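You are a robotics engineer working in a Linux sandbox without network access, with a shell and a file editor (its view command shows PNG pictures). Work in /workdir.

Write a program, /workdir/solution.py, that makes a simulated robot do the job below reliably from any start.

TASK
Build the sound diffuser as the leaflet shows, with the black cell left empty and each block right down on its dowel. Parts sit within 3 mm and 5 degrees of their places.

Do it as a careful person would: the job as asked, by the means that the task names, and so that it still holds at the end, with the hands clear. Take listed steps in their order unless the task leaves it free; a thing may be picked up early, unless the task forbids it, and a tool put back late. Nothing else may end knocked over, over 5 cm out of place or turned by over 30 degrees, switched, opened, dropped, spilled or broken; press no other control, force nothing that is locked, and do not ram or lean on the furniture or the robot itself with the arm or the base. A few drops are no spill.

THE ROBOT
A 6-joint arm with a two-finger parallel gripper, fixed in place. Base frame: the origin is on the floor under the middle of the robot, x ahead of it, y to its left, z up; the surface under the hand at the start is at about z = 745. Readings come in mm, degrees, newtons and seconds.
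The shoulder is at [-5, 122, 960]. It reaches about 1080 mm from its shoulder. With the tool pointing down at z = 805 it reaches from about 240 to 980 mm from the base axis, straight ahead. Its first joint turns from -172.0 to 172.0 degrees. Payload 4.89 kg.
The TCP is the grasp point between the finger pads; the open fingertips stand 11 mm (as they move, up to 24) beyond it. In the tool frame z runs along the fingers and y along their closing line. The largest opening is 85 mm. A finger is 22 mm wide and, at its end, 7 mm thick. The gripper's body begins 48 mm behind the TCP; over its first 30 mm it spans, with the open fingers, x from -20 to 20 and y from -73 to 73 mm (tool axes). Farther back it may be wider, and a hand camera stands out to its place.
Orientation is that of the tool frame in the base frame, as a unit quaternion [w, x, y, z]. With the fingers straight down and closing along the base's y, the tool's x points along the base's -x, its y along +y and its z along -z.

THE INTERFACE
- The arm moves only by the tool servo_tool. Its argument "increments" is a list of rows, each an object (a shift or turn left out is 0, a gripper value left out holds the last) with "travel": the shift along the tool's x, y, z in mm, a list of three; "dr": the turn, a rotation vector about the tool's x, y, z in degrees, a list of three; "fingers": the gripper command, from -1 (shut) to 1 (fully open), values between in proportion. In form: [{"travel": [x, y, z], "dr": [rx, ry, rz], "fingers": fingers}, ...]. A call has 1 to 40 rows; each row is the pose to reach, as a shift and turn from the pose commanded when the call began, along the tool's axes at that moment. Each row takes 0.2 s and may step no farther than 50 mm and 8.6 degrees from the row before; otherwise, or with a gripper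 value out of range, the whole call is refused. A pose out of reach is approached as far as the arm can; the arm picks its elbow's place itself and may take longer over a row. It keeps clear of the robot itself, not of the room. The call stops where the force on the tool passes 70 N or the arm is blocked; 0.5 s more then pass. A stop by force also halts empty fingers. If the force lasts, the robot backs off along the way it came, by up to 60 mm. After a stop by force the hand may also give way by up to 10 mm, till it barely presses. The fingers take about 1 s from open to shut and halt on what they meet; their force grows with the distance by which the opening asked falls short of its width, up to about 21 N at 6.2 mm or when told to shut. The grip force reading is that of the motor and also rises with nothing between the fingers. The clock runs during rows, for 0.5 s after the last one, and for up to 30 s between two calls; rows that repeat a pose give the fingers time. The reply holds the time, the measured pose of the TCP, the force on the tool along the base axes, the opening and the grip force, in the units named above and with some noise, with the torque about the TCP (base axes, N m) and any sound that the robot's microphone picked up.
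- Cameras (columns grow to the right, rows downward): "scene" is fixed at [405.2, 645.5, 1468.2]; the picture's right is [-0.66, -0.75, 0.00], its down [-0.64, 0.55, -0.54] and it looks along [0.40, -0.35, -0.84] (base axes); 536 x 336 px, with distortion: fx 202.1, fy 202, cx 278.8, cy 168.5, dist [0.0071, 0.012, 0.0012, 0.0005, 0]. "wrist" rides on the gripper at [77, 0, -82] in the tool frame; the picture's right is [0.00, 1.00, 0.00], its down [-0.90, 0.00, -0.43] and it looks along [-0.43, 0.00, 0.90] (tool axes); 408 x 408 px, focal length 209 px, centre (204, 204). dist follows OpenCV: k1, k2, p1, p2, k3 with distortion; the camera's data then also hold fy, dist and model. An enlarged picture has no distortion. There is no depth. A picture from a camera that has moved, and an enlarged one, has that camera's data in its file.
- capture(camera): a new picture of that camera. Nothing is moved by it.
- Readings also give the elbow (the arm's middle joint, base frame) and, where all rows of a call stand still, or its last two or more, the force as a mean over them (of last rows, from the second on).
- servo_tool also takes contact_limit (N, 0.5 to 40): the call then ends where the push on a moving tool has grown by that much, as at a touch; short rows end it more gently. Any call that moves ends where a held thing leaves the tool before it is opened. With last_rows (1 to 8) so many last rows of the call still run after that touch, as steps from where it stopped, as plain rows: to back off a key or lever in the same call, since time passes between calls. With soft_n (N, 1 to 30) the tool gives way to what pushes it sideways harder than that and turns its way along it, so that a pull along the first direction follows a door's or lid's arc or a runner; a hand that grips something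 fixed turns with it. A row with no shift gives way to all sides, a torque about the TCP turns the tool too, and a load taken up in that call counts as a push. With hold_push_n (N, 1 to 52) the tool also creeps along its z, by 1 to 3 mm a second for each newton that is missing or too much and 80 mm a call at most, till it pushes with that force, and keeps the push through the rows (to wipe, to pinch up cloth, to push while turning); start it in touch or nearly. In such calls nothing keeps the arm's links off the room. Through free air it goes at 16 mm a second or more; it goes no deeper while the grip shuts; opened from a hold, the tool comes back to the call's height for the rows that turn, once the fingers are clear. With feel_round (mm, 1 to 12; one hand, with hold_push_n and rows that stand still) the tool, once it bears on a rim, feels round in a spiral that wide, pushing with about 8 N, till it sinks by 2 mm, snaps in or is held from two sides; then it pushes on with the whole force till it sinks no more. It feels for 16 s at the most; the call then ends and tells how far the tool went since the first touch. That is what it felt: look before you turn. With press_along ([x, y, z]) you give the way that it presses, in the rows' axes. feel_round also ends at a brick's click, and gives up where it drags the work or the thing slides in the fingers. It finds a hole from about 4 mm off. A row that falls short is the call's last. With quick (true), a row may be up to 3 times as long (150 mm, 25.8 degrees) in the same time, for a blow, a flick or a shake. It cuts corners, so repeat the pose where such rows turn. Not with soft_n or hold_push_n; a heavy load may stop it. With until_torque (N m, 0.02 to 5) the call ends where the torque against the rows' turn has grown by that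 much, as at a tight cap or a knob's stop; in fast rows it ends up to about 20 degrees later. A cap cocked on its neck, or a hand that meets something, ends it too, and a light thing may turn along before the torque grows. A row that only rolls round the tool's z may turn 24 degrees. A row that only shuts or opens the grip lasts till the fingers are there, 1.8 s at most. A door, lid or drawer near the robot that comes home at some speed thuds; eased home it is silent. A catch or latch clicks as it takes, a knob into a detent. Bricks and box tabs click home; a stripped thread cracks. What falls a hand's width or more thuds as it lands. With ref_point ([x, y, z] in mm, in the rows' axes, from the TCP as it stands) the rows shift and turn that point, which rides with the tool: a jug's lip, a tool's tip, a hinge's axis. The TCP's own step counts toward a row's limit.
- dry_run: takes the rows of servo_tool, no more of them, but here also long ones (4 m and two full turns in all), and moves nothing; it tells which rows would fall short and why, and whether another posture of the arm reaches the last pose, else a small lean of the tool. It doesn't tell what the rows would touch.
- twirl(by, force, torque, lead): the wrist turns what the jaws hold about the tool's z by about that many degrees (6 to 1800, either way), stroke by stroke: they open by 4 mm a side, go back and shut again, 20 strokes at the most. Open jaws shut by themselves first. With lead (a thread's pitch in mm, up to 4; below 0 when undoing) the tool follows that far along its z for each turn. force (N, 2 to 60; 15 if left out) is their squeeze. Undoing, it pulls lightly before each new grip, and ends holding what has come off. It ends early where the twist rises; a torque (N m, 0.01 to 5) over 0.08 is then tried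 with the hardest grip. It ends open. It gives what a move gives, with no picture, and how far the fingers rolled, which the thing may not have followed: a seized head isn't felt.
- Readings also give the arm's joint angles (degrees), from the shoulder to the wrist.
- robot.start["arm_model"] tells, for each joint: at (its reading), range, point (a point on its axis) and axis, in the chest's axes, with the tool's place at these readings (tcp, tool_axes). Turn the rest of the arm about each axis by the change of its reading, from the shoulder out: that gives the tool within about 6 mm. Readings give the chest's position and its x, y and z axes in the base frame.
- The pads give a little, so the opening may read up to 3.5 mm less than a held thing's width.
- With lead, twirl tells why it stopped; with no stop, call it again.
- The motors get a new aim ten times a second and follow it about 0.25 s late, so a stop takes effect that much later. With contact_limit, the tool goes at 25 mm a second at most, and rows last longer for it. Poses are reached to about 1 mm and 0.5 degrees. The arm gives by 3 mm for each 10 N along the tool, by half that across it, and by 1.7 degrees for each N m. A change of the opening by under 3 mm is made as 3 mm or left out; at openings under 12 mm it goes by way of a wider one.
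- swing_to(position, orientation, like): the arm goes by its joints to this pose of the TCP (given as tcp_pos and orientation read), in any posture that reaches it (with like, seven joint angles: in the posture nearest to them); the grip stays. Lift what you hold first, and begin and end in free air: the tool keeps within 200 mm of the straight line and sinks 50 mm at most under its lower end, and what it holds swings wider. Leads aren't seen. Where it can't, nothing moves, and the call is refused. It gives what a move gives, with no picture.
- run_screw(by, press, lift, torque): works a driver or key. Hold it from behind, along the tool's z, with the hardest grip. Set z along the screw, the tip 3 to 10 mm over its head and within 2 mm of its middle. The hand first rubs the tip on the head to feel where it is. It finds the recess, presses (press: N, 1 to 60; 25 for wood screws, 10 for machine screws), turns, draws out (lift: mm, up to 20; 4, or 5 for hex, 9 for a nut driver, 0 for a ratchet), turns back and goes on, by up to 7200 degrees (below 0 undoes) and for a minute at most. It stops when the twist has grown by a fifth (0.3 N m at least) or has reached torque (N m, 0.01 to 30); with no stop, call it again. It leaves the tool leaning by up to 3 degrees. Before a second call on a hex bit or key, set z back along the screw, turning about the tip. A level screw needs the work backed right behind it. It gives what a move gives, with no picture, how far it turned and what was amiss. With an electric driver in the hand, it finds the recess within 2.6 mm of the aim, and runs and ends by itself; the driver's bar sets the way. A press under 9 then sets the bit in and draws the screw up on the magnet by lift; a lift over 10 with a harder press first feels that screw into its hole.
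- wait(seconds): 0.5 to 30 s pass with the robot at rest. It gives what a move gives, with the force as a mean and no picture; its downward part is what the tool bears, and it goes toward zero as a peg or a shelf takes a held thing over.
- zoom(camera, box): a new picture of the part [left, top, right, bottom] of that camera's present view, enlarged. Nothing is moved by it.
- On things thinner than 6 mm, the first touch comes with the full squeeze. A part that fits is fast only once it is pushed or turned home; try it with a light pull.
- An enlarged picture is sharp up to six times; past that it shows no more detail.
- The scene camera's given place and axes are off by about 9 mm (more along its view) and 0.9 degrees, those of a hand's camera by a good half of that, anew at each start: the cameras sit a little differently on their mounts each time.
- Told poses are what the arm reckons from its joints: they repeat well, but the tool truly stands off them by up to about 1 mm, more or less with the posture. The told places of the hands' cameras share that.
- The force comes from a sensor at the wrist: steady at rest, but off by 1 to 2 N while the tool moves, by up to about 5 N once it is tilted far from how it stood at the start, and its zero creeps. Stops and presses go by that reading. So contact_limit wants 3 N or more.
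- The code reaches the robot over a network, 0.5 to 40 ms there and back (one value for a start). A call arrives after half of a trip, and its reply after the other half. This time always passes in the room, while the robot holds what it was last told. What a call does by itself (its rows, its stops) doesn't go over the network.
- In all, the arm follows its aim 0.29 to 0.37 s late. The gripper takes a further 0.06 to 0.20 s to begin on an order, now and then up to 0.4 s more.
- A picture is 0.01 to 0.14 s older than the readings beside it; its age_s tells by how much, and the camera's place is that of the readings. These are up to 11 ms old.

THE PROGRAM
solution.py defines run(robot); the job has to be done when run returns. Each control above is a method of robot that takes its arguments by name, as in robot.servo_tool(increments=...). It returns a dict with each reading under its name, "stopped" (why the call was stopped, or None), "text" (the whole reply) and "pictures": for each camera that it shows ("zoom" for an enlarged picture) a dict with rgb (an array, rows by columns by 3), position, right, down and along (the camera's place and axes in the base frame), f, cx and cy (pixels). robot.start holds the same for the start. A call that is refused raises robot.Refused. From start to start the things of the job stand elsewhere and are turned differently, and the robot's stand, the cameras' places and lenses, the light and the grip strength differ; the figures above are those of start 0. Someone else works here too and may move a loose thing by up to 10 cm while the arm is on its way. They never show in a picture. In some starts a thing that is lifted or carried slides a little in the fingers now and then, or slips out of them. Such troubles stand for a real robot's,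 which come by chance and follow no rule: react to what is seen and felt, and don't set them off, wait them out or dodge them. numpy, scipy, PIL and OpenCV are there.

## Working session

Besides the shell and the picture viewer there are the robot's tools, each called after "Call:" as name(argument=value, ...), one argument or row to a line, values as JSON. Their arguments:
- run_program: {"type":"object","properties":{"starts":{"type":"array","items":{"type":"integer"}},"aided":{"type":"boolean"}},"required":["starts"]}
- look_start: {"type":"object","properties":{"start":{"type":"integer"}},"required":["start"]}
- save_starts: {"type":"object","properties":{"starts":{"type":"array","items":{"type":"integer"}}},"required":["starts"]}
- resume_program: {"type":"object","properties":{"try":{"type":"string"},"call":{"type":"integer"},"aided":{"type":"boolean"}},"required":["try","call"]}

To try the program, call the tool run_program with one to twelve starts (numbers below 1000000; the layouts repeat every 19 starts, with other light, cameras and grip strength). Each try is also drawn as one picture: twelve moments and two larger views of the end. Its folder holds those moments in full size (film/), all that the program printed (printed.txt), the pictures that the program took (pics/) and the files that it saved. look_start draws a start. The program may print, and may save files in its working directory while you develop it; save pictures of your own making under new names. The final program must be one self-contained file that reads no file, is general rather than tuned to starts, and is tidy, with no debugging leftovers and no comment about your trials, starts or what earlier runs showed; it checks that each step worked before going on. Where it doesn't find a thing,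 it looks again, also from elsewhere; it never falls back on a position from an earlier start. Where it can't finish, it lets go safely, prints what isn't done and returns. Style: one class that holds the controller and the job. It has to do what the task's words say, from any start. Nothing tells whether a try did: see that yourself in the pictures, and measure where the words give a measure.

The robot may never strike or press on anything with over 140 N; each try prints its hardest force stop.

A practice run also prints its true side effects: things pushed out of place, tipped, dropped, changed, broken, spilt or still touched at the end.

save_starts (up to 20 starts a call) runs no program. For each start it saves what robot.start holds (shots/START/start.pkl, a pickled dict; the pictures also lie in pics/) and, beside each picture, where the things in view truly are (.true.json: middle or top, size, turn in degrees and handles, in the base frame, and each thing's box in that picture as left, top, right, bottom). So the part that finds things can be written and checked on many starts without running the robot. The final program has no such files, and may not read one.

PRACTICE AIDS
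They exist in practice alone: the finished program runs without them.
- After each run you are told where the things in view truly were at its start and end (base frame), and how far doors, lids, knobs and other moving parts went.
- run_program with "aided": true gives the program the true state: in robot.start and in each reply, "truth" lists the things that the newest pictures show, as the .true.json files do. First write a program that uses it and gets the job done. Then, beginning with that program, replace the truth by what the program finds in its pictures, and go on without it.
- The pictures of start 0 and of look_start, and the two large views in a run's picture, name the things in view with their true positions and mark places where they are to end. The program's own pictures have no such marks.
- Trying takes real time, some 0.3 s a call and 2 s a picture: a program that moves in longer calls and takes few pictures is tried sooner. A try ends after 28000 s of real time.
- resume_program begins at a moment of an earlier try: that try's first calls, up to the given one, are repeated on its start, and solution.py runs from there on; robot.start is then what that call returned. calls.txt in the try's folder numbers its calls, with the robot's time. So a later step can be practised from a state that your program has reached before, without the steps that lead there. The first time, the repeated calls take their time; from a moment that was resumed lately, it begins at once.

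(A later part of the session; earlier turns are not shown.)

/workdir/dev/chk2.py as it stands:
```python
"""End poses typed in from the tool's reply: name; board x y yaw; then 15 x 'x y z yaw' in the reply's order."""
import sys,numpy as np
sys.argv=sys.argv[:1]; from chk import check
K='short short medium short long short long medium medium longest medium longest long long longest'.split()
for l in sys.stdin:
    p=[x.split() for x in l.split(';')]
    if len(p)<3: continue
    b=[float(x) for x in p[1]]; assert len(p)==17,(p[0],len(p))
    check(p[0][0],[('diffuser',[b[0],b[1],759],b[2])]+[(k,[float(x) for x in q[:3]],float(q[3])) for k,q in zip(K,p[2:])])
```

Call:
run_program(
  starts=[611013,611014,611015,611016,611017,611018,611019,611020,611021,611022],
  aided=false,
)

```text
start 611013: the program ran to its end; ended at 488 s after 264 calls; force stops 0; side effects: none; picture: runs/040_start611013/film.png
truly, at the start (base frame, mm): diffuser board middle [644.0, 306.0, 759.0], turned -5.0 degrees; short diffuser block middle [594.0, 503.0, 760.0], turned -66.0 degrees; short diffuser block middle [545.0, 164.0, 760.0], turned -87.0 degrees; medium diffuser block middle [679.0, 469.0, 771.0], turned -69.0 degrees; short diffuser block middle [657.0, 160.0, 760.0], turned -82.0 degrees; long diffuser block middle [765.0, 461.0, 782.0], turned -89.0 degrees; short diffuser block middle [733.0, 164.0, 760.0], turned -95.0 degrees; long diffuser block middle [520.0, 466.0, 782.0], turned 163.0 degrees; medium diffuser block middle [658.0, 16.0, 771.0], turned 126.0 degrees; medium diffuser block middle [670.0, 553.0, 771.0], turned -110.0 degrees; longest diffuser block middle [683.0, 89.0, 793.0], turned -91.0 degrees; medium diffuser block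 middle [795.0, 551.0, 771.0], turned -108.0 degrees; longest diffuser block middle [756.0, 89.0, 793.0], turned -99.0 degrees; long diffuser block middle [519.0, 709.0, 782.0], turned 68.0 degrees; long diffuser block middle [456.0, 140.0, 782.0], turned 75.0 degrees; longest diffuser block middle [659.0, 686.0, 793.0], turned 23.0 degrees
truly, at the end (base frame, mm): diffuser board middle [644.0, 306.0, 759.0], turned -5.0 degrees; short diffuser block middle [588.0, 373.0, 775.0], turned -95.0 degrees; short diffuser block middle [617.0, 246.0, 775.0], turned -6.0 degrees; medium diffuser block middle [666.0, 324.0, 786.0], turned -6.0 degrees; short diffuser block middle [669.0, 365.0, 775.0], turned -96.0 degrees; long diffuser block middle [699.0, 239.0, 797.0], turned -6.0 degrees; short diffuser block middle [621.0, 287.0, 775.0], turned -95.0 degrees; long diffuser block middle [580.0, 291.0, 797.0], turned 174.0 degrees; medium diffuser block middle [706.0, 321.0, 786.0], turned 85.0 degrees; medium diffuser block middle [658.0, 243.0, 786.0], turned -96.0 degrees; longest diffuser block middle [625.0, 328.0, 808.0], turned -6.0 degrees; medium diffuser block middle [710.0, 362.0, 786.0], turned 174.0 degrees; longest diffuser block middle [662.0, 283.0, 808.0], turned -96.0 degrees; long diffuser block middle [629.0, 369.0, 797.0], turned 84.0 degrees; long diffuser block middle [703.0, 280.0, 797.0], turned -6.0 degrees; longest diffuser block middle [584.0, 332.0, 808.0], turned 84.0 degrees
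The diffuser is built.

start 611014: the program ran to its end; ended at 486 s after 248 calls; force stops 0; side effects: none; picture: runs/040_start611014/film.png
truly, at the start (base frame, mm): diffuser board middle [575.0, -529.0, 759.0], turned -135.0 degrees; short diffuser block middle [515.0, -342.0, 760.0], turned 59.0 degrees; short diffuser block middle [399.0, -402.0, 760.0], turned -117.0 degrees; medium diffuser block middle [690.0, -428.0, 771.0], turned -102.0 degrees; short diffuser block middle [496.0, -655.0, 760.0], turned -157.0 degrees; long diffuser block middle [741.0, -490.0, 782.0], turned -127.0 degrees; short diffuser block middle [546.0, -722.0, 760.0], turned 109.0 degrees; long diffuser block middle [580.0, -299.0, 782.0], turned -173.0 degrees; medium diffuser block middle [325.0, -616.0, 771.0], turned -51.0 degrees; medium diffuser block middle [690.0, -309.0, 771.0], turned -122.0 degrees; longest diffuser block middle [366.0, -666.0, 793.0], turned 63.0 degrees; medium diffuser block middle [784.0, -419.0, 771.0], turned -148.0 degrees; longest diffuser block middle [479.0, -774.0, 793.0], turned -165.0 degrees; long diffuser block middle [759.0, -276.0, 782.0], turned -161.0 degrees; long diffuser block middle [291.0, -488.0, 782.0], turned -95.0 degrees; longest diffuser block middle [851.0, -272.0, 793.0], turned 141.0 degrees
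truly, at the end (base frame, mm): diffuser board middle [574.0, -528.0, 759.0], turned -135.0 degrees; short diffuser block middle [545.0, -470.0, 775.0], turned -45.0 degrees; short diffuser block middle [603.0, -586.0, 775.0], turned -135.0 degrees; medium diffuser block middle [516.0, -499.0, 786.0], turned -135.0 degrees; short diffuser block middle [574.0, -499.0, 775.0], turned -134.0 degrees; long diffuser block middle [487.0, -528.0, 797.0], turned -134.0 degrees; short diffuser block middle [660.0, -528.0, 775.0], turned 136.0 degrees; long diffuser block middle [632.0, -557.0, 797.0], turned -134.0 degrees; medium diffuser block middle [574.0, -557.0, 786.0], turned -134.0 degrees; medium diffuser block middle [574.0, -615.0, 786.0], turned -134.0 degrees; longest diffuser block middle [632.0, -499.0, 808.0], turned 136.0 degrees; medium diffuser block middle [545.0, -586.0, 786.0], turned 136.0 degrees; longest diffuser block middle [603.0, -528.0, 808.0], turned 136.0 degrees; long diffuser block middle [603.0, -470.0, 797.0], turned -135.0 degrees; long diffuser block middle [516.0, -557.0, 797.0], turned -45.0 degrees; longest diffuser block middle [545.0, -528.0, 808.0], turned 135.0 degrees
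The diffuser is built.

start 611015: the program ran to its end; ended at 486 s after 257 calls; force stops 0; side effects: none; picture: runs/040_start611015/film.png
truly, at the start (base frame, mm): diffuser board middle [670.0, 283.0, 759.0], turned -85.0 degrees; short diffuser block middle [501.0, 272.0, 760.0], turned -56.0 degrees; short diffuser block middle [502.0, 163.0, 760.0], turned -104.0 degrees; medium diffuser block middle [650.0, 423.0, 771.0], turned -92.0 degrees; short diffuser block middle [624.0, 132.0, 760.0], turned -93.0 degrees; long diffuser block middle [730.0, 432.0, 782.0], turned -105.0 degrees; short diffuser block middle [720.0, 104.0, 760.0], turned -95.0 degrees; long diffuser block middle [490.0, 474.0, 782.0], turned -77.0 degrees; medium diffuser block middle [629.0, -51.0, 771.0], turned -156.0 degrees; medium diffuser block middle [635.0, 512.0, 771.0], turned 102.0 degrees; longest diffuser block middle [639.0, 50.0, 793.0], turned 127.0 degrees; medium diffuser block middle [725.0, 511.0, 771.0], turned 175.0 degrees; longest diffuser block middle [735.0, -1.0, 793.0], turned -85.0 degrees; long diffuser block middle [452.0, 585.0, 782.0], turned -10.0 degrees; long diffuser block middle [444.0, 23.0, 782.0], turned 12.0 degrees; longest diffuser block middle [700.0, 575.0, 793.0], turned 172.0 degrees
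truly, at the end (base frame, mm): diffuser board middle [670.0, 283.0, 759.0], turned -85.0 degrees; short diffuser block middle [732.0, 268.0, 775.0], turned -85.0 degrees; short diffuser block middle [647.0, 301.0, 775.0], turned -85.0 degrees; medium diffuser block middle [736.0, 227.0, 786.0], turned -174.0 degrees; short diffuser block middle [726.0, 350.0, 775.0], turned -84.0 degrees; long diffuser block middle [729.0, 308.0, 797.0], turned -84.0 degrees; short diffuser block middle [607.0, 297.0, 775.0], turned -85.0 degrees; long diffuser block middle [655.0, 220.0, 797.0], turned -174.0 degrees; medium diffuser block middle [695.0, 223.0, 786.0], turned -84.0 degrees; medium diffuser block middle [610.0, 257.0, 786.0], turned 96.0 degrees; longest diffuser block middle [688.0, 305.0, 808.0], turned -174.0 degrees; medium diffuser block middle [692.0, 265.0, 786.0], turned 96.0 degrees; longest diffuser block middle [651.0, 260.0, 808.0], turned -174.0 degrees; long diffuser block middle [643.0, 342.0, 797.0], turned 5.0 degrees; long diffuser block middle [614.0, 215.0, 797.0], turned 96.0 degrees; longest diffuser block middle [684.0, 345.0, 808.0], turned 96.0 degrees
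The diffuser is built.

start 611016: the program ran to its end; ended at 569 s after 291 calls; force stops 0; side effects: none; picture: runs/040_start611016/film.png
truly, at the start (base frame, mm): diffuser board middle [669.0, 318.0, 759.0], turned -80.0 degrees; short diffuser block middle [566.0, 503.0, 760.0], turned -165.0 degrees; short diffuser block middle [611.0, 157.0, 760.0], turned 74.0 degrees; medium diffuser block middle [714.0, 464.0, 771.0], turned -91.0 degrees; short diffuser block middle [820.0, 244.0, 760.0], turned -81.0 degrees; long diffuser block middle [791.0, 481.0, 782.0], turned -89.0 degrees; short diffuser block middle [847.0, 157.0, 760.0], turned -81.0 degrees; long diffuser block middle [603.0, 564.0, 782.0], turned -97.0 degrees; medium diffuser block middle [505.0, 47.0, 771.0], turned 134.0 degrees; medium diffuser block middle [726.0, 592.0, 771.0], turned -125.0 degrees; longest diffuser block middle [677.0, 56.0, 793.0], turned -88.0 degrees; medium diffuser block middle [922.0, 522.0, 771.0], turned -104.0 degrees; longest diffuser block middle [777.0, 91.0, 793.0], turned -68.0 degrees; long diffuser block middle [618.0, 665.0, 782.0], turned -116.0 degrees; long diffuser block middle [670.0, -26.0, 782.0], turned 6.0 degrees; longest diffuser block middle [843.0, 644.0, 793.0], turned 110.0 degrees
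truly, at the end (base frame, mm): diffuser board middle [668.0, 318.0, 759.0], turned -79.0 degrees; short diffuser block middle [717.0, 389.0, 775.0], turned -169.0 degrees; short diffuser block middle [604.0, 326.0, 775.0], turned 11.0 degrees; medium diffuser block middle [700.0, 261.0, 786.0], turned -169.0 degrees; short diffuser block middle [732.0, 308.0, 775.0], turned -79.0 degrees; long diffuser block middle [619.0, 246.0, 797.0], turned -169.0 degrees; short diffuser block middle [644.0, 334.0, 775.0], turned -79.0 degrees; long diffuser block middle [637.0, 374.0, 797.0], turned -79.0 degrees; medium diffuser block middle [611.0, 286.0, 786.0], turned -169.0 degrees; medium diffuser block middle [692.0, 301.0, 786.0], turned 101.0 degrees; longest diffuser block middle [652.0, 294.0, 808.0], turned -169.0 degrees; medium diffuser block middle [740.0, 268.0, 786.0], turned -79.0 degrees; longest diffuser block middle [684.0, 341.0, 808.0], turned 11.0 degrees; long diffuser block middle [725.0, 349.0, 797.0], turned -79.0 degrees; long diffuser block middle [659.0, 253.0, 797.0], turned 101.0 degrees; longest diffuser block middle [677.0, 381.0, 808.0], turned -169.0 degrees
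The diffuser is built.

start 611017: the program ran to its end; ended at 647 s after 314 calls; force stops 0; side effects: none; picture: runs/040_start611017/film.png
truly, at the start (base frame, mm): diffuser board middle [260.0, 629.0, 759.0], turned 176.0 degrees; short diffuser block middle [410.0, 732.0, 760.0], turned 42.0 degrees; short diffuser block middle [215.0, 862.0, 760.0], turned 179.0 degrees; medium diffuser block middle [417.0, 657.0, 771.0], turned -178.0 degrees; short diffuser block middle [119.0, 737.0, 760.0], turned -93.0 degrees; long diffuser block middle [405.0, 573.0, 782.0], turned -26.0 degrees; short diffuser block middle [103.0, 596.0, 760.0], turned 151.0 degrees; long diffuser block middle [447.0, 839.0, 782.0], turned 157.0 degrees; medium diffuser block middle [138.0, 857.0, 771.0], turned -170.0 degrees; medium diffuser block middle [495.0, 757.0, 771.0], turned -147.0 degrees; longest diffuser block middle [17.0, 690.0, 793.0], turned -163.0 degrees; medium diffuser block middle [497.0, 566.0, 771.0], turned -139.0 degrees; longest diffuser block middle [28.0, 617.0, 793.0], turned -64.0 degrees; long diffuser block middle [610.0, 778.0, 782.0], turned 156.0 degrees; long diffuser block middle [1.0, 851.0, 782.0], turned 8.0 degrees; longest diffuser block middle [585.0, 684.0, 793.0], turned 61.0 degrees
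truly, at the end (base frame, mm): diffuser board middle [261.0, 629.0, 759.0], turned 176.0 degrees; short diffuser block middle [282.0, 648.0, 775.0], turned -4.0 degrees; short diffuser block middle [285.0, 689.0, 775.0], turned -94.0 degrees; medium diffuser block middle [195.0, 572.0, 786.0], turned -94.0 degrees; short diffuser block middle [317.0, 563.0, 775.0], turned 86.0 degrees; long diffuser block middle [324.0, 644.0, 797.0], turned -4.0 degrees; short diffuser block middle [235.0, 569.0, 775.0], turned -94.0 degrees; long diffuser block middle [204.0, 695.0, 797.0], turned 86.0 degrees; medium diffuser block middle [198.0, 613.0, 786.0], turned 86.0 degrees; medium diffuser block middle [239.0, 610.0, 786.0], turned -94.0 degrees; longest diffuser block middle [279.0, 607.0, 808.0], turned -94.0 degrees; medium diffuser block middle [245.0, 691.0, 786.0], turned -94.0 degrees; longest diffuser block middle [242.0, 651.0, 808.0], turned -94.0 degrees; long diffuser block middle [201.0, 654.0, 797.0], turned -4.0 degrees; long diffuser block middle [277.0, 566.0, 797.0], turned -4.0 degrees; longest diffuser block middle [320.0, 604.0, 808.0], turned -4.0 degrees
The diffuser is built.

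start 611018: the program ran to its end; ended at 487 s after 265 calls; force stops 0; side effects: none; picture: runs/040_start611018/film.png
truly, at the start (base frame, mm): diffuser board middle [603.0, 414.0, 759.0], turned 134.0 degrees; short diffuser block middle [722.0, 582.0, 760.0], turned -85.0 degrees; short diffuser block middle [650.0, 562.0, 760.0], turned 139.0 degrees; medium diffuser block middle [780.0, 359.0, 771.0], turned 121.0 degrees; short diffuser block middle [590.0, 601.0, 760.0], turned 117.0 degrees; long diffuser block middle [676.0, 271.0, 782.0], turned 161.0 degrees; short diffuser block middle [435.0, 450.0, 760.0], turned 134.0 degrees; long diffuser block middle [860.0, 345.0, 782.0], turned 123.0 degrees; medium diffuser block middle [652.0, 694.0, 771.0], turned 100.0 degrees; medium diffuser block middle [730.0, 314.0, 771.0], turned 148.0 degrees; longest diffuser block middle [439.0, 586.0, 793.0], turned 164.0 degrees; medium diffuser block middle [690.0, 181.0, 771.0], turned 141.0 degrees; longest diffuser block middle [368.0, 547.0, 793.0], turned 44.0 degrees; long diffuser block middle [913.0, 219.0, 782.0], turned 53.0 degrees; long diffuser block middle [489.0, 804.0, 782.0], turned 9.0 degrees; longest diffuser block middle [774.0, 166.0, 793.0], turned 130.0 degrees
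truly, at the end (base frame, mm): diffuser board middle [603.0, 413.0, 759.0], turned 134.0 degrees; short diffuser block middle [632.0, 413.0, 775.0], turned -45.0 degrees; short diffuser block middle [545.0, 385.0, 775.0], turned 134.0 degrees; medium diffuser block middle [546.0, 443.0, 786.0], turned 44.0 degrees; short diffuser block middle [602.0, 326.0, 775.0], turned 134.0 degrees; long diffuser block middle [605.0, 500.0, 797.0], turned -136.0 degrees; short diffuser block middle [661.0, 442.0, 775.0], turned 44.0 degrees; long diffuser block middle [573.0, 356.0, 797.0], turned 134.0 degrees; medium diffuser block middle [633.0, 470.0, 786.0], turned 134.0 degrees; medium diffuser block middle [516.0, 415.0, 786.0], turned -136.0 degrees; longest diffuser block middle [603.0, 442.0, 808.0], turned 134.0 degrees; medium diffuser block middle [574.0, 414.0, 786.0], turned -136.0 degrees; longest diffuser block middle [631.0, 355.0, 808.0], turned 44.0 degrees; long diffuser block middle [661.0, 383.0, 797.0], turned 44.0 degrees; long diffuser block middle [575.0, 472.0, 797.0], turned -46.0 degrees; longest diffuser block middle [602.0, 385.0, 808.0], turned 44.0 degrees
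The diffuser is built.

start 611019: the program ran to its end; ended at 517 s after 270 calls; force stops 0; side effects: none; picture: runs/040_start611019/film.png
truly, at the start (base frame, mm): diffuser board middle [716.0, 275.0, 759.0], turned -102.0 degrees; short diffuser block middle [523.0, 364.0, 760.0], turned 97.0 degrees; short diffuser block middle [532.0, 148.0, 760.0], turned 103.0 degrees; medium diffuser block middle [711.0, 437.0, 771.0], turned -91.0 degrees; short diffuser block middle [672.0, 120.0, 760.0], turned -70.0 degrees; long diffuser block middle [785.0, 434.0, 782.0], turned -84.0 degrees; short diffuser block middle [740.0, 91.0, 760.0], turned -115.0 degrees; long diffuser block middle [578.0, 452.0, 782.0], turned -90.0 degrees; medium diffuser block middle [561.0, -23.0, 771.0], turned 64.0 degrees; medium diffuser block middle [654.0, 526.0, 771.0], turned -120.0 degrees; longest diffuser block middle [712.0, 13.0, 793.0], turned -67.0 degrees; medium diffuser block middle [785.0, 502.0, 771.0], turned -90.0 degrees; longest diffuser block middle [809.0, 47.0, 793.0], turned -93.0 degrees; long diffuser block middle [506.0, 526.0, 782.0], turned -89.0 degrees; long diffuser block middle [693.0, -104.0, 782.0], turned 95.0 degrees; longest diffuser block middle [762.0, 607.0, 793.0], turned 19.0 degrees
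truly, at the end (base frame, mm): diffuser board middle [717.0, 275.0, 759.0], turned -102.0 degrees; short diffuser block middle [773.0, 243.0, 775.0], turned 78.0 degrees; short diffuser block middle [701.0, 299.0, 775.0], turned 78.0 degrees; medium diffuser block middle [764.0, 203.0, 786.0], turned -12.0 degrees; short diffuser block middle [660.0, 308.0, 775.0], turned -102.0 degrees; long diffuser block middle [709.0, 340.0, 797.0], turned -102.0 degrees; short diffuser block middle [789.0, 322.0, 775.0], turned -102.0 degrees; long diffuser block middle [643.0, 227.0, 797.0], turned -102.0 degrees; medium diffuser block middle [652.0, 267.0, 786.0], turned 79.0 degrees; medium diffuser block middle [732.0, 251.0, 786.0], turned 168.0 degrees; longest diffuser block middle [741.0, 291.0, 808.0], turned -12.0 degrees; medium diffuser block middle [724.0, 211.0, 786.0], turned -12.0 degrees; longest diffuser block middle [693.0, 259.0, 808.0], turned -102.0 degrees; long diffuser block middle [781.0, 283.0, 797.0], turned -102.0 degrees; long diffuser block middle [684.0, 219.0, 797.0], turned 168.0 degrees; longest diffuser block middle [749.0, 331.0, 808.0], turned -102.0 degrees
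The diffuser is built.

start 611020: the program ran to its end; ended at 487 s after 251 calls; force stops 0; side effects: none; picture: runs/040_start611020/film.png
truly, at the start (base frame, mm): diffuser board middle [655.0, 251.0, 759.0], turned -180.0 degrees; short diffuser block middle [416.0, 372.0, 760.0], turned 178.0 degrees; short diffuser block middle [511.0, 168.0, 760.0], turned -112.0 degrees; medium diffuser block middle [664.0, 415.0, 771.0], turned -113.0 degrees; short diffuser block middle [665.0, 115.0, 760.0], turned -90.0 degrees; long diffuser block middle [733.0, 402.0, 782.0], turned -72.0 degrees; short diffuser block middle [772.0, 91.0, 760.0], turned -71.0 degrees; long diffuser block middle [552.0, 456.0, 782.0], turned -85.0 degrees; medium diffuser block middle [457.0, 49.0, 771.0], turned 8.0 degrees; medium diffuser block middle [621.0, 507.0, 771.0], turned -59.0 degrees; longest diffuser block middle [596.0, 52.0, 793.0], turned -63.0 degrees; medium diffuser block middle [764.0, 547.0, 771.0], turned 135.0 degrees; longest diffuser block middle [683.0, 47.0, 793.0], turned -107.0 degrees; long diffuser block middle [601.0, 636.0, 782.0], turned 13.0 degrees; long diffuser block middle [692.0, -20.0, 782.0], turned 74.0 degrees; longest diffuser block middle [668.0, 622.0, 793.0], turned 0.0 degrees
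truly, at the end (base frame, mm): diffuser board middle [655.0, 252.0, 759.0], turned -180.0 degrees; short diffuser block middle [634.0, 190.0, 775.0], turned 91.0 degrees; short diffuser block middle [675.0, 313.0, 775.0], turned -89.0 degrees; medium diffuser block middle [593.0, 231.0, 786.0], turned -179.0 degrees; short diffuser block middle [675.0, 272.0, 775.0], turned -89.0 degrees; long diffuser block middle [716.0, 272.0, 797.0], turned -89.0 degrees; short diffuser block middle [717.0, 190.0, 775.0], turned -89.0 degrees; long diffuser block middle [593.0, 313.0, 797.0], turned -89.0 degrees; medium diffuser block middle [593.0, 190.0, 786.0], turned 0.0 degrees; medium diffuser block middle [634.0, 231.0, 786.0], turned 1.0 degrees; longest diffuser block middle [716.0, 231.0, 808.0], turned 1.0 degrees; medium diffuser block middle [634.0, 313.0, 786.0], turned -179.0 degrees; longest diffuser block middle [676.0, 231.0, 808.0], turned -180.0 degrees; long diffuser block middle [593.0, 272.0, 797.0], turned 91.0 degrees; long diffuser block middle [675.0, 190.0, 797.0], turned 91.0 degrees; longest diffuser block middle [634.0, 272.0, 808.0], turned -89.0 degrees
The diffuser is built.

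start 611021: the program ran to its end; ended at 511 s after 255 calls; force stops 0; side effects: none; picture: runs/040_start611021/film.png
truly, at the start (base frame, mm): diffuser board middle [808.0, 323.0, 759.0], turned -98.0 degrees; short diffuser block middle [628.0, 333.0, 760.0], turned -103.0 degrees; short diffuser block middle [683.0, 143.0, 760.0], turned -95.0 degrees; medium diffuser block middle [732.0, 471.0, 771.0], turned -85.0 degrees; short diffuser block middle [779.0, 154.0, 760.0], turned -96.0 degrees; long diffuser block middle [885.0, 474.0, 782.0], turned -86.0 degrees; short diffuser block middle [869.0, 163.0, 760.0], turned -155.0 degrees; long diffuser block middle [612.0, 527.0, 782.0], turned -71.0 degrees; medium diffuser block middle [658.0, 77.0, 771.0], turned 25.0 degrees; medium diffuser block middle [728.0, 576.0, 771.0], turned -88.0 degrees; longest diffuser block middle [759.0, 40.0, 793.0], turned -125.0 degrees; medium diffuser block middle [857.0, 549.0, 771.0], turned -71.0 degrees; longest diffuser block middle [912.0, 76.0, 793.0], turned -104.0 degrees; long diffuser block middle [584.0, 619.0, 782.0], turned -32.0 degrees; long diffuser block middle [781.0, -42.0, 782.0], turned -84.0 degrees; longest diffuser block middle [753.0, 676.0, 793.0], turned -131.0 degrees
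truly, at the end (base frame, mm): diffuser board middle [809.0, 323.0, 759.0], turned -98.0 degrees; short diffuser block middle [791.0, 345.0, 775.0], turned -98.0 degrees; short diffuser block middle [878.0, 375.0, 775.0], turned -98.0 degrees; medium diffuser block middle [820.0, 259.0, 786.0], turned -7.0 degrees; short diffuser block middle [867.0, 295.0, 775.0], turned -97.0 degrees; long diffuser block middle [797.0, 387.0, 797.0], turned -98.0 degrees; short diffuser block middle [750.0, 351.0, 775.0], turned -98.0 degrees; long diffuser block middle [872.0, 335.0, 797.0], turned -98.0 degrees; medium diffuser block middle [827.0, 299.0, 786.0], turned 82.0 degrees; medium diffuser block middle [861.0, 254.0, 786.0], turned -98.0 degrees; longest diffuser block middle [831.0, 340.0, 808.0], turned -8.0 degrees; medium diffuser block middle [745.0, 311.0, 786.0], turned -8.0 degrees; longest diffuser block middle [785.0, 306.0, 808.0], turned 172.0 degrees; long diffuser block middle [780.0, 264.0, 797.0], turned -98.0 degrees; long diffuser block middle [739.0, 270.0, 797.0], turned -98.0 degrees; longest diffuser block middle [837.0, 381.0, 808.0], turned -98.0 degrees
The diffuser is built.

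start 611022: the program ran to its end; ended at 497 s after 266 calls; force stops 0; side effects: none; picture: runs/040_start611022/film.png
truly, at the start (base frame, mm): diffuser board middle [571.0, 265.0, 759.0], turned 1.0 degrees; short diffuser block middle [553.0, 408.0, 760.0], turned 65.0 degrees; short diffuser block middle [577.0, 119.0, 760.0], turned -87.0 degrees; medium diffuser block middle [704.0, 424.0, 771.0], turned -73.0 degrees; short diffuser block middle [684.0, 100.0, 760.0], turned -90.0 degrees; long diffuser block middle [744.0, 361.0, 782.0], turned -93.0 degrees; short diffuser block middle [751.0, 121.0, 760.0], turned -104.0 degrees; long diffuser block middle [575.0, 497.0, 782.0], turned -107.0 degrees; medium diffuser block middle [522.0, 60.0, 771.0], turned 178.0 degrees; medium diffuser block middle [649.0, 522.0, 771.0], turned -102.0 degrees; longest diffuser block middle [668.0, -10.0, 793.0], turned -107.0 degrees; medium diffuser block middle [725.0, 514.0, 771.0], turned -81.0 degrees; longest diffuser block middle [626.0, 56.0, 793.0], turned -88.0 degrees; long diffuser block middle [554.0, 593.0, 782.0], turned -68.0 degrees; long diffuser block middle [573.0, -6.0, 782.0], turned 15.0 degrees; longest diffuser block middle [663.0, 613.0, 793.0], turned -59.0 degrees
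truly, at the end (base frame, mm): diffuser board middle [570.0, 265.0, 759.0], turned 2.0 degrees; short diffuser block middle [590.0, 327.0, 775.0], turned 92.0 degrees; short diffuser block middle [551.0, 244.0, 775.0], turned -88.0 degrees; medium diffuser block middle [631.0, 287.0, 786.0], turned 2.0 degrees; short diffuser block middle [507.0, 324.0, 775.0], turned -88.0 degrees; long diffuser block middle [509.0, 243.0, 797.0], turned -88.0 degrees; short diffuser block middle [551.0, 203.0, 775.0], turned -178.0 degrees; long diffuser block middle [633.0, 205.0, 797.0], turned -178.0 degrees; medium diffuser block middle [592.0, 204.0, 786.0], turned -88.0 degrees; medium diffuser block middle [630.0, 328.0, 786.0], turned -88.0 degrees; longest diffuser block middle [549.0, 285.0, 808.0], turned -178.0 degrees; medium diffuser block middle [590.0, 286.0, 786.0], turned 2.0 degrees; longest diffuser block middle [508.0, 283.0, 808.0], turned -88.0 degrees; long diffuser block middle [632.0, 246.0, 797.0], turned 2.0 degrees; long diffuser block middle [548.0, 326.0, 797.0], turned 2.0 degrees; longest diffuser block middle [591.0, 245.0, 808.0], turned -88.0 degrees
The diffuser is built.
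```

```bash
cd /workdir/dev && OMP_NUM_THREADS=1 python3 chk2.py <<'EOF'
611013;644 306 -5;588 373 775 -95;617 246 775 -6;666 324 786 -6;669 365 775 -96;699 239 797 -6;621 287 775 -95;580 291 797 174;706 321 786 85;658 243 786 -96;625 328 808 -6;710 362 786 174;662 283 808 -96;629 369 797 84;703 280 797 -6;584 332 808 84
611014;574 -528 -135;545 -470 775 -45;603 -586 775 -135;516 -499 786 -135;574 -499 775 -134;487 -528 797 -134;660 -528 775 136;632 -557 797 -134;574 -557 786 -134;574 -615 786 -134;632 -499 808 136;545 -586 786 136;603 -528 808 136;603 -470 797 -135;516 -557 797 -45;545 -528 808 135
611015;670 283 -85;732 268 775 -85;647 301 775 -85;736 227 786 -174;726 350 775 -84;729 308 797 -84;607 297 775 -85;655 220 797 -174;695 223 786 -84;610 257 786 96;688 305 808 -174;692 265 786 96;651 260 808 -174;643 342 797 5;614 215 797 96;684 345 808 96
611016;668 318 -79;717 389 775 -169;604 326 775 11;700 261 786 -169;732 308 775 -79;619 246 797 -169;644 334 775 -79;637 374 797 -79;611 286 786 -169;692 301 786 101;652 294 808 -169;740 268 786 -79;684 341 808 11;725 349 797 -79;659 253 797 101;677 381 808 -169
611017;261 629 176;282 648 775 -4;285 689 775 -94;195 572 786 -94;317 563 775 86;324 644 797 -4;235 569 775 -94;204 695 797 86;198 613 786 86;239 610 786 -94;279 607 808 -94;245 691 786 -94;242 651 808 -94;201 654 797 -4;277 566 797 -4;320 604 808 -4
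611018;603 413 134;632 413 775 -45;545 385 775 134;546 443 786 44;602 326 775 134;605 500 797 -136;661 442 775 44;573 356 797 134;633 470 786 134;516 415 786 -136;603 442 808 134;574 414 786 -136;631 355 808 44;661 383 797 44;575 472 797 -46;602 385 808 44
611019;717 275 -102;773 243 775 78;701 299 775 78;764 203 786 -12;660 308 775 -102;709 340 797 -102;789 322 775 -102;643 227 797 -102;652 267 786 79;732 251 786 168;741 291 808 -12;724 211 786 -12;693 259 808 -102;781 283 797 -102;684 219 797 168;749 331 808 -102
611020;655 252 -180;634 190 775 91;675 313 775 -89;593 231 786 -179;675 272 775 -89;716 272 797 -89;717 190 775 -89;593 313 797 -89;593 190 786 0;634 231 786 1;716 231 808 1;634 313 786 -179;676 231 808 -180;593 272 797 91;675 190 797 91;634 272 808 -89
611021;809 323 -98;791 345 775 -98;878 375 775 -98;820 259 786 -7;867 295 775 -97;797 387 797 -98;750 351 775 -98;872 335 797 -98;827 299 786 82;861 254 786 -98;831 340 808 -8;745 311 786 -8;785 306 808 172;780 264 797 -98;739 270 797 -98;837 381 808 -98
611022;570 265 2;590 327 775 92;551 244 775 -88;631 287 786 2;507 324 775 -88;509 243 797 -88;551 203 775 -178;633 205 797 -178;592 204 786 -88;630 328 786 -88;549 285 808 -178;590 286 786 2;508 283 808 -88;632 246 797 2;548 326 797 2;591 245 808 -88
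EOF
cd ../runs; head -5 040_start611013/calls.txt; for r in 040_*; do echo -n "$r "; awk '{print $4}' $r/calls.txt | cut -c1 | tr -d '\n' | sed 's/scscsssszcsssc/./g'; echo; done; ls 040_start611013 040_start611013/pics | head -20
```

```text
611013 right cells 15 of 15 worst xy 1.3 z 0.0 yaw 1 quarter 2
611014 right cells 15 of 15 worst xy 1.0 z 0.0 yaw 1 quarter 2
611015 right cells 15 of 15 worst xy 1.5 z 0.0 yaw 1 quarter 2
611016 right cells 15 of 15 worst xy 1.6 z 0.0 yaw 0 quarter 2
611017 right cells 15 of 15 worst xy 1.3 z 0.0 yaw 0 quarter 2
611018 right cells 15 of 15 worst xy 1.1 z 0.0 yaw 1 quarter 2
611019 right cells 15 of 15 worst xy 1.2 z 0.0 yaw 1 quarter 2
611020 right cells 15 of 15 worst xy 0.7 z 0.0 yaw 1 quarter 2
611021 right cells 15 of 15 worst xy 1.3 z 0.0 yaw 1 quarter 2
611022 right cells 15 of 15 worst xy 1.7 z 0.0 yaw 0 quarter 2
1 5.9 s servo_tool
2 5.9 s capture
3 8.0 s servo_tool
4 8.0 s capture
5 8.1 s zoom
040_start611013 scsczszszszszszszszszscscscscscsssszcszsszssssc..scsc.scscsssszcszsszssssc.........scscsssszcszsssscszszszsz
040_start611014 scsczszszszszszszszszscscsc.....scscsssszcszssssc.........szszszsz
040_start611015 scsczszszszszszszszszscscsc............scscsssszcszsszssssc.scscsssszcszsszsssscszszszsz
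040_start611016 scsczszszszszszszszszscscscscscscscscscscscscsc....scscsssszcszsszssssc..scsscssssszsss.scscsssszcszsszssssc......szszszsz
040_start611017 scscsczszszszszszszszszscscscscscssssszcssscscsc.........scscsssszcszsscscscssssszszszszszscscsssszssssscsscssssszsss.scscssssszszszsz...szszszsz
040_start611018 scscsczszszszszszszszszscscsc....scscsssszcszsszssssc.scscsssszcszsszssssc.scscsssszcszsszssssc......szszszsz
040_start611019 scscscscssczszszszszszszszszscscsc...scsscsssszcsssc....scscsssszcszsszsssscscscscscsssszcszsszssssc...scscsssszcszssc.szszszsz
040_start611020 scsczszszszszszszszszscscsc.....scscsssszcszsszssssc.........szszszsz
040_start611021 scsczszszszszszszszszscscsc.......scsscssssszcsssc..szszszsz.....szszszsz
040_start611022 scscscscsscsczszszszszszszszszscscsc......scscsssszcszsszssssc...scscsc.....szszszsz
040_start611013:
calls.txt
film
film.png
pics
printed.txt
solution.py

040_start611013/pics:
000_scene.json
000_scene.png
000_wrist.json
000_wrist.png
003_wrist.json
003_wrist.png
005_wrist.json
005_wrist.png
006_zoom.json
006_zoom.png
009_zoom.json
```

View /workdir/runs/040_start611017/film.png

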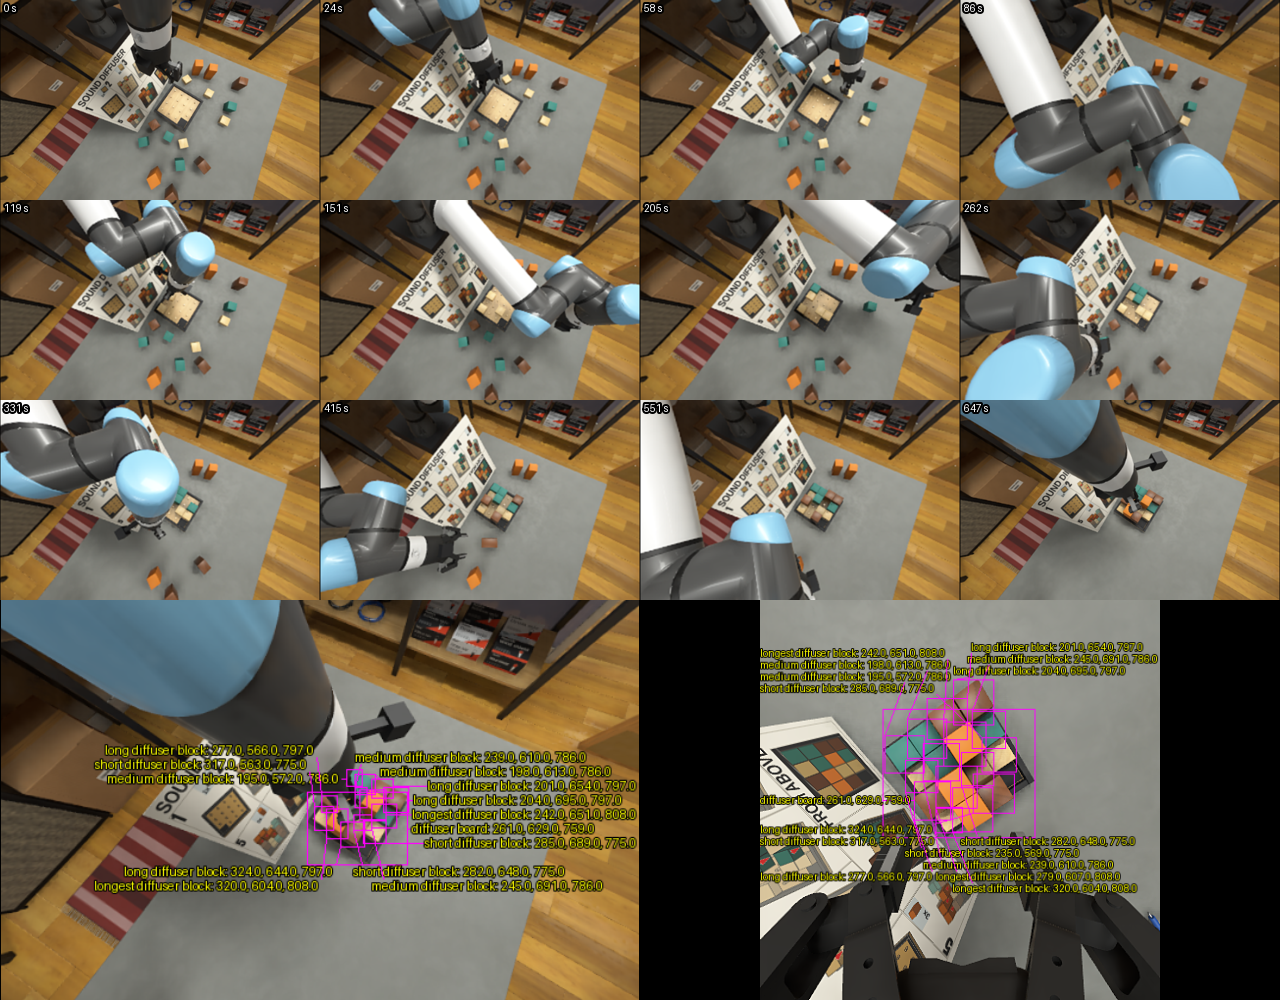

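```bash
cd /workdir/runs; for p in 036 040 039; do for r in ${p}_*; do echo -n "$r "; awk '{print $4}' $r/calls.txt | cut -c1 | tr -d '\n' | grep -o 'zcsz\(ssz\)*' | awk '{printf "%d ", (length($0)-1)/3}'; echo; done; done; grep -n -B3 -A8 "stopped" 039_start5039/log.txt | head -70
```

```text
036_start611003 
036_start611004 2 3 
036_start611005 2 10 
036_start611006 2 1 
036_start611007 1 1 1 
036_start611008 
036_start611009 11 3 1 1 2 2 
036_start611010 2 
036_start611011 
036_start611012 2 
040_start611013 2 2 1 
040_start611014 1 
040_start611015 2 2 
040_start611016 2 2 
040_start611017 1 
040_start611018 2 2 2 
040_start611019 2 2 1 
040_start611020 2 
040_start611021 
040_start611022 2 
039_start107 2 2 
039_start111 2 
039_start5031 
039_start5034 2 1 
039_start5039 2 2 2 
039_start5042 2 1 2 
62-[ 68  144.9]  see_blocks (view) -> None n=14 (was 14) fresh 1  cpu 0.6
63-[ 68  144.9] approach  -> grasp[k0 for (1, 2) at (509.6,121.7,760.6 yaw 58.9 tilt 0.0) tool (509.6,121.7,776.1 yaw 58.9 tilt 180.0) lean 0 w 40 grips hold 22 open 60.0 cost -13]  cpu 1.4
64-[ 71  152.7] pick  -> True  cpu 0.0
65:[ 72  154.3]   stop: stopped in row 5: the held thing left the tool; the commanded pose is now the measured one [539.0, 149.3, 891.9] F [-0.6, -0.4, -0.2] gap 0.0 ['heard: thud']
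66-[ 72  154.3]  travel ((636.7,243.1,843.2 yaw -173.5 tilt 179.9)) -> False  cpu 0.0
67-[ 72  154.3] insert ((1,2)) -> None  cpu 0.1
68-[ 75  157.8]  TRUTH new short diffuser block [512. 246. 765.] yaw 90.0 tilt 90
69-[ 81  169.2]  check_board (4 views,3.00) -> True change [0.29 0.24 0.04 0.01] share 0.97 cpu 0.1
70-[ 81  169.2]  see_blocks (view) -> None n=13 (was 13) fresh 0  cpu 0.5
71-[ 81  169.2]  see_blocks (view) -> None n=13 (was 13) fresh 2  cpu 0.6
72-[ 81  169.2]  see_blocks (view) -> None n=13 (was 13) fresh 1  cpu 0.6
73-[ 81  169.2]  see_blocks (view) -> None n=13 (was 13) fresh 1  cpu 0.6
--
84-[ 89  187.5]  see_blocks (view) -> None n=14 (was 14) fresh 3  cpu 0.6
85-[ 89  187.5] approach  -> grasp[k0 for (1, 2) at (586.0,452.0,760.6 yaw 75.2 tilt 0.0) tool (586.0,452.0,776.1 yaw -14.8 tilt 180.0) lean 0 w 40 grips hold 22 open 60.0 cost -7]  cpu 1.5
86-[ 92  195.7] pick  -> True  cpu 0.0
87:[ 93  198.2]   stop: stopped in row 10: the held thing left the tool; the commanded pose is now the measured one [599.7, 392.4, 892.6] F [-0.2, 0.3, -0.4] gap 25.3 ['heard: thud']
88-[ 93  198.2]  travel ((636.7,243.3,843.7 yaw -173.5 tilt 179.9)) -> False  cpu 0.1
89-[ 93  198.2] insert ((1,2)) -> None  cpu 0.1
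90-[ 96  201.8]  TRUTH new short diffuser block [521. 445. 760.] yaw 15.0 tilt 0
91-[ 96  201.8]  TRUTH new long diffuser block [548. 507. 782.] yaw -130.0 tilt 0
92-[102  213.3]  check_board (4 views,3.00) -> True change [-0.18 -0.01  0.04  0.04] share 0.97 cpu 0.1
93-[102  213.3]  see_blocks (view) -> None n=14 (was 13) fresh 3 NEW k0(521.2,445.8,760.6 yaw 15.0 tilt 0.0) cpu 0.7
94-[102  213.3]  see_blocks (view) -> None n=14 (was 14) fresh 3  cpu 0.7
95-[102  213.3]  see_blocks (view) -> None n=14 (was 14) fresh 1  cpu 0.6
--
103-[111  235.3]   TRUTH new short diffuser block [637. 242. 823.] yaw 96.0 tilt 0
104-[111  235.3]  check_grip () -> True change [-0.31  0.07  4.12 -0.01  0.02 -0.01] true short d=[-0.49 -1.23 -0.69] dyaw=-0.5 tilt=0 [seen 1.00 col 0.97 edg 0.99 spill 0.00] cpu 0.3
105-[112  235.3]  check_board (1 views,0.50) -> True change [-0.37 -0.17  0.01 -0.09] share 0.83 cpu 0.0
106:[113  240.2]   stop: stopped in row 19: the force on the tool changed by as much as was asked; the commanded pose now lies on the r [635.9, 243.1, 795.5] F [-0.2, -0.2, 0.3] gap 40.0 
107-[113  240.2]  lower ((636.9,243.2,775.8 yaw 6.5 tilt 0.0),36.00,arr) -> True  cpu 0.0
108-[116  243.2]   TRUTH new short diffuser block [636. 242. 775.] yaw 96.0 tilt 0
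109-[116  243.2]  is_seated ((1,2)) -> True true short d=[-0.91 -1.22 -0.8 ] dyaw=-0.5 tilt=0 [seen 0.78 col 1.00 edg 0.77 spill 0.00] off [-0.62 -0.4   0.23  0.   -0.   -0.66] cpu 0.2
110-[116  243.2] insert ((1,2)) -> None  cpu 0.6
111-[116  243.2]  plan_move  -> grasp[k0 for stand at (512.2,246.4,765.7 yaw 151.5 tilt 90.9) tool (525.1,246.4,788.7 yaw -178.3 tilt 129.1) lean 40 w 40 grips hold 15 open 60.0 cost 115]  cpu 4.8
112-[116  243.2] plan_step ((3,1)) -> grasp[k0 for stand at (512.2,246.4,765.7 yaw 151.5 tilt 90.9) tool (525.1,246.4,788.7 yaw -178.3 tilt 129.1) lean 40 w 40 grips hold 15 open 60.0 cost 115]  cpu 4.8
113-[118  251.1]  see_blocks (view) -> None n=13 (was 13) fresh 1  cpu 0.6
114-[120  260.1]  see_blocks (view) -> None n=13 (was 13) fresh 2  cpu 0.5
--
117-[126  285.3] pick  -> True  cpu 0.0
118-[128  294.8]   TRUTH new short diffuser block [457. 242. 792.] yaw 11.0 tilt 90
119-[128  294.8]  check_grip () -> True change [-0.91 -0.31  0.41  0.    0.2  -0.03] true short d=[ 0.11 -1.56 -1.02] dyaw=-40.8 tilt=90 [seen 1.00 col 0.99 edg 0.94 spill 0.18] cpu 0.3
120:[129  297.8]   stop: stopped in row 10: the force on the tool changed by as much as was asked; the commanded pose now lies on the r [457.9, 232.5, 783.3] F [-1.5, -0.1, 2.5] gap 40.0 
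121-[129  297.8]  lower ((456.6,242.1,765.6 yaw 101.4 tilt 90.0),10,((0,0))) -> True  cpu 0.0
122-[131  300.7] park (stand) -> None  cpu 4.7
123-[131  300.7]  plan_move  -> grasp[k0 for stand at (456.6,242.1,765.6 yaw 101.4 tilt 90.0) tool (458.5,233.0,782.8 yaw -78.6 tilt 150.0) lean -60 w 40 grips hold 23 open 60.0 cost 89]  cpu 1.9
124-[131  300.7] plan_step ((3,1)) -> grasp[k0 for stand at (456.6,242.1,765.6 yaw 101.4 tilt 90.0) tool (458.5,233.0,782.8 yaw -78.6 tilt 150.0) lean -60 w 40 grips hold 23 open 60.0 cost 89]  cpu 1.9
125-[133  305.5]  TRUTH new short diffuser block [456. 241. 765.] yaw 11.0 tilt 90
126-[133  305.5]  see_blocks (view) -> None n=13 (was 13) fresh 1  cpu 0.5
127-[135  311.0]  see_blocks (view) -> None n=13 (was 13) fresh 1  cpu 0.5
128-[135  311.0] approach  -> grasp[k0 for stand at (456.2,242.1,765.6 yaw -105.8 tilt 90.0) tool (458.0,233.0,782.8 yaw -78.7 tilt 150.0) lean -60 w 40 grips hold 23 open 60.0 cost 89]  cpu 4.8
129-[138  321.2] pick  -> True  cpu 0.0
130-[140  326.8]   TRUTH new short diffuser block [466. 162. 788.] yaw 21.0 tilt 0
131-[140  326.8]  check_grip () -> True change [-0.21 -0.28 -0.39 -0.04  0.41  0.04] true short d=[ 0.13 -1.34  0.4 ] dyaw=-0.5 tilt=0 [seen 1.00 col 0.98 edg 0.97 spill 0.12] cpu 0.3
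132:[141  329.9]   stop: stopped in row 10: the force on the tool changed by as much as was asked; the commanded pose now lies on the r [459.4, 178.7, 769.2] F [0.4, -1.5, -1.4] gap 40.0 
133-[141  329.9]  lower ((466.0,162.9,760.7 yaw 111.9 tilt 0.0),10,((0,0))) -> True  cpu 0.0
134-[143  332.9] park (stand) -> None  cpu 0.6
135-[143  332.9] plan_step ((3,1)) -> grasp[k0 for (3, 1) at (466.0,162.9,760.7 yaw 111.9 tilt 0.0) tool (466.0,162.9,776.2 yaw -68.1 tilt 180.0) lean 0 w 40 grips hold 22 open 60.0 cost -13]  cpu 0.0
136-[145  336.8]  TRUTH new short diffuser block [466. 162. 760.] yaw 22.0 tilt 0
137-[145  336.8]  see_blocks (view) -> None n=13 (was 13) fresh 2  cpu 0.5
138-[147  339.6]  see_blocks (view) -> None n=13 (was 13) fresh 1  cpu 0.5
139-[147  339.6] approach  -> grasp[k0 for (3, 1) at (466.2,163.0,760.6 yaw 112.0 tilt 0.0) tool (466.2,163.0,776.1 yaw -68.0 tilt 180.0) lean 0 w 40 grips hold 22 open 60.0 cost -13]  cpu 1.2
140-[150  346.8] pick  -> True  cpu 0.0
141-[152  352.3]   TRUTH new short diffuser block [723. 211. 811.] yaw -83.0 tilt 0
142-[152  352.3]  check_grip () -> True change [-0.5   0.12 -0.57  0.03  0.08 -0.03] true short d=[-0.42 -1.04 -1.68] dyaw=0.4 tilt=0 [seen 1.00 col 0.99 edg 0.95 spill 0.02] cpu 0.3
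143-[153  352.3]  check_board (1 views,0.50) -> True change [ 0.22 -0.11  0.04  0.1 ] share 1.00 cpu 0.0
144:[154  356.2]   stop: stopped in row 14: the force on the tool changed by as much as was asked; the commanded pose now lies on the r [723.2, 211.8, 791.1] F [-0.4, -0.1, 0.7] gap 40.0 
145-[154  356.2]  lower ((723.2,211.7,775.8 yaw 6.6 tilt 0.0),20.00,arr) -> True  cpu 0.0
146-[157  359.2]   TRUTH new short diffuser block [723. 211. 775.] yaw -83.0 tilt 0
147-[157  359.2]  is_seated ((3,1)) -> True true short d=[-0.24 -0.7  -0.84] dyaw=0.4 tilt=0 [seen 1.00 col 1.00 edg 0.90 spill 0.00] off [ 0.14  0.63 -0.33 -0.   -0.    0.18] cpu 0.2
```

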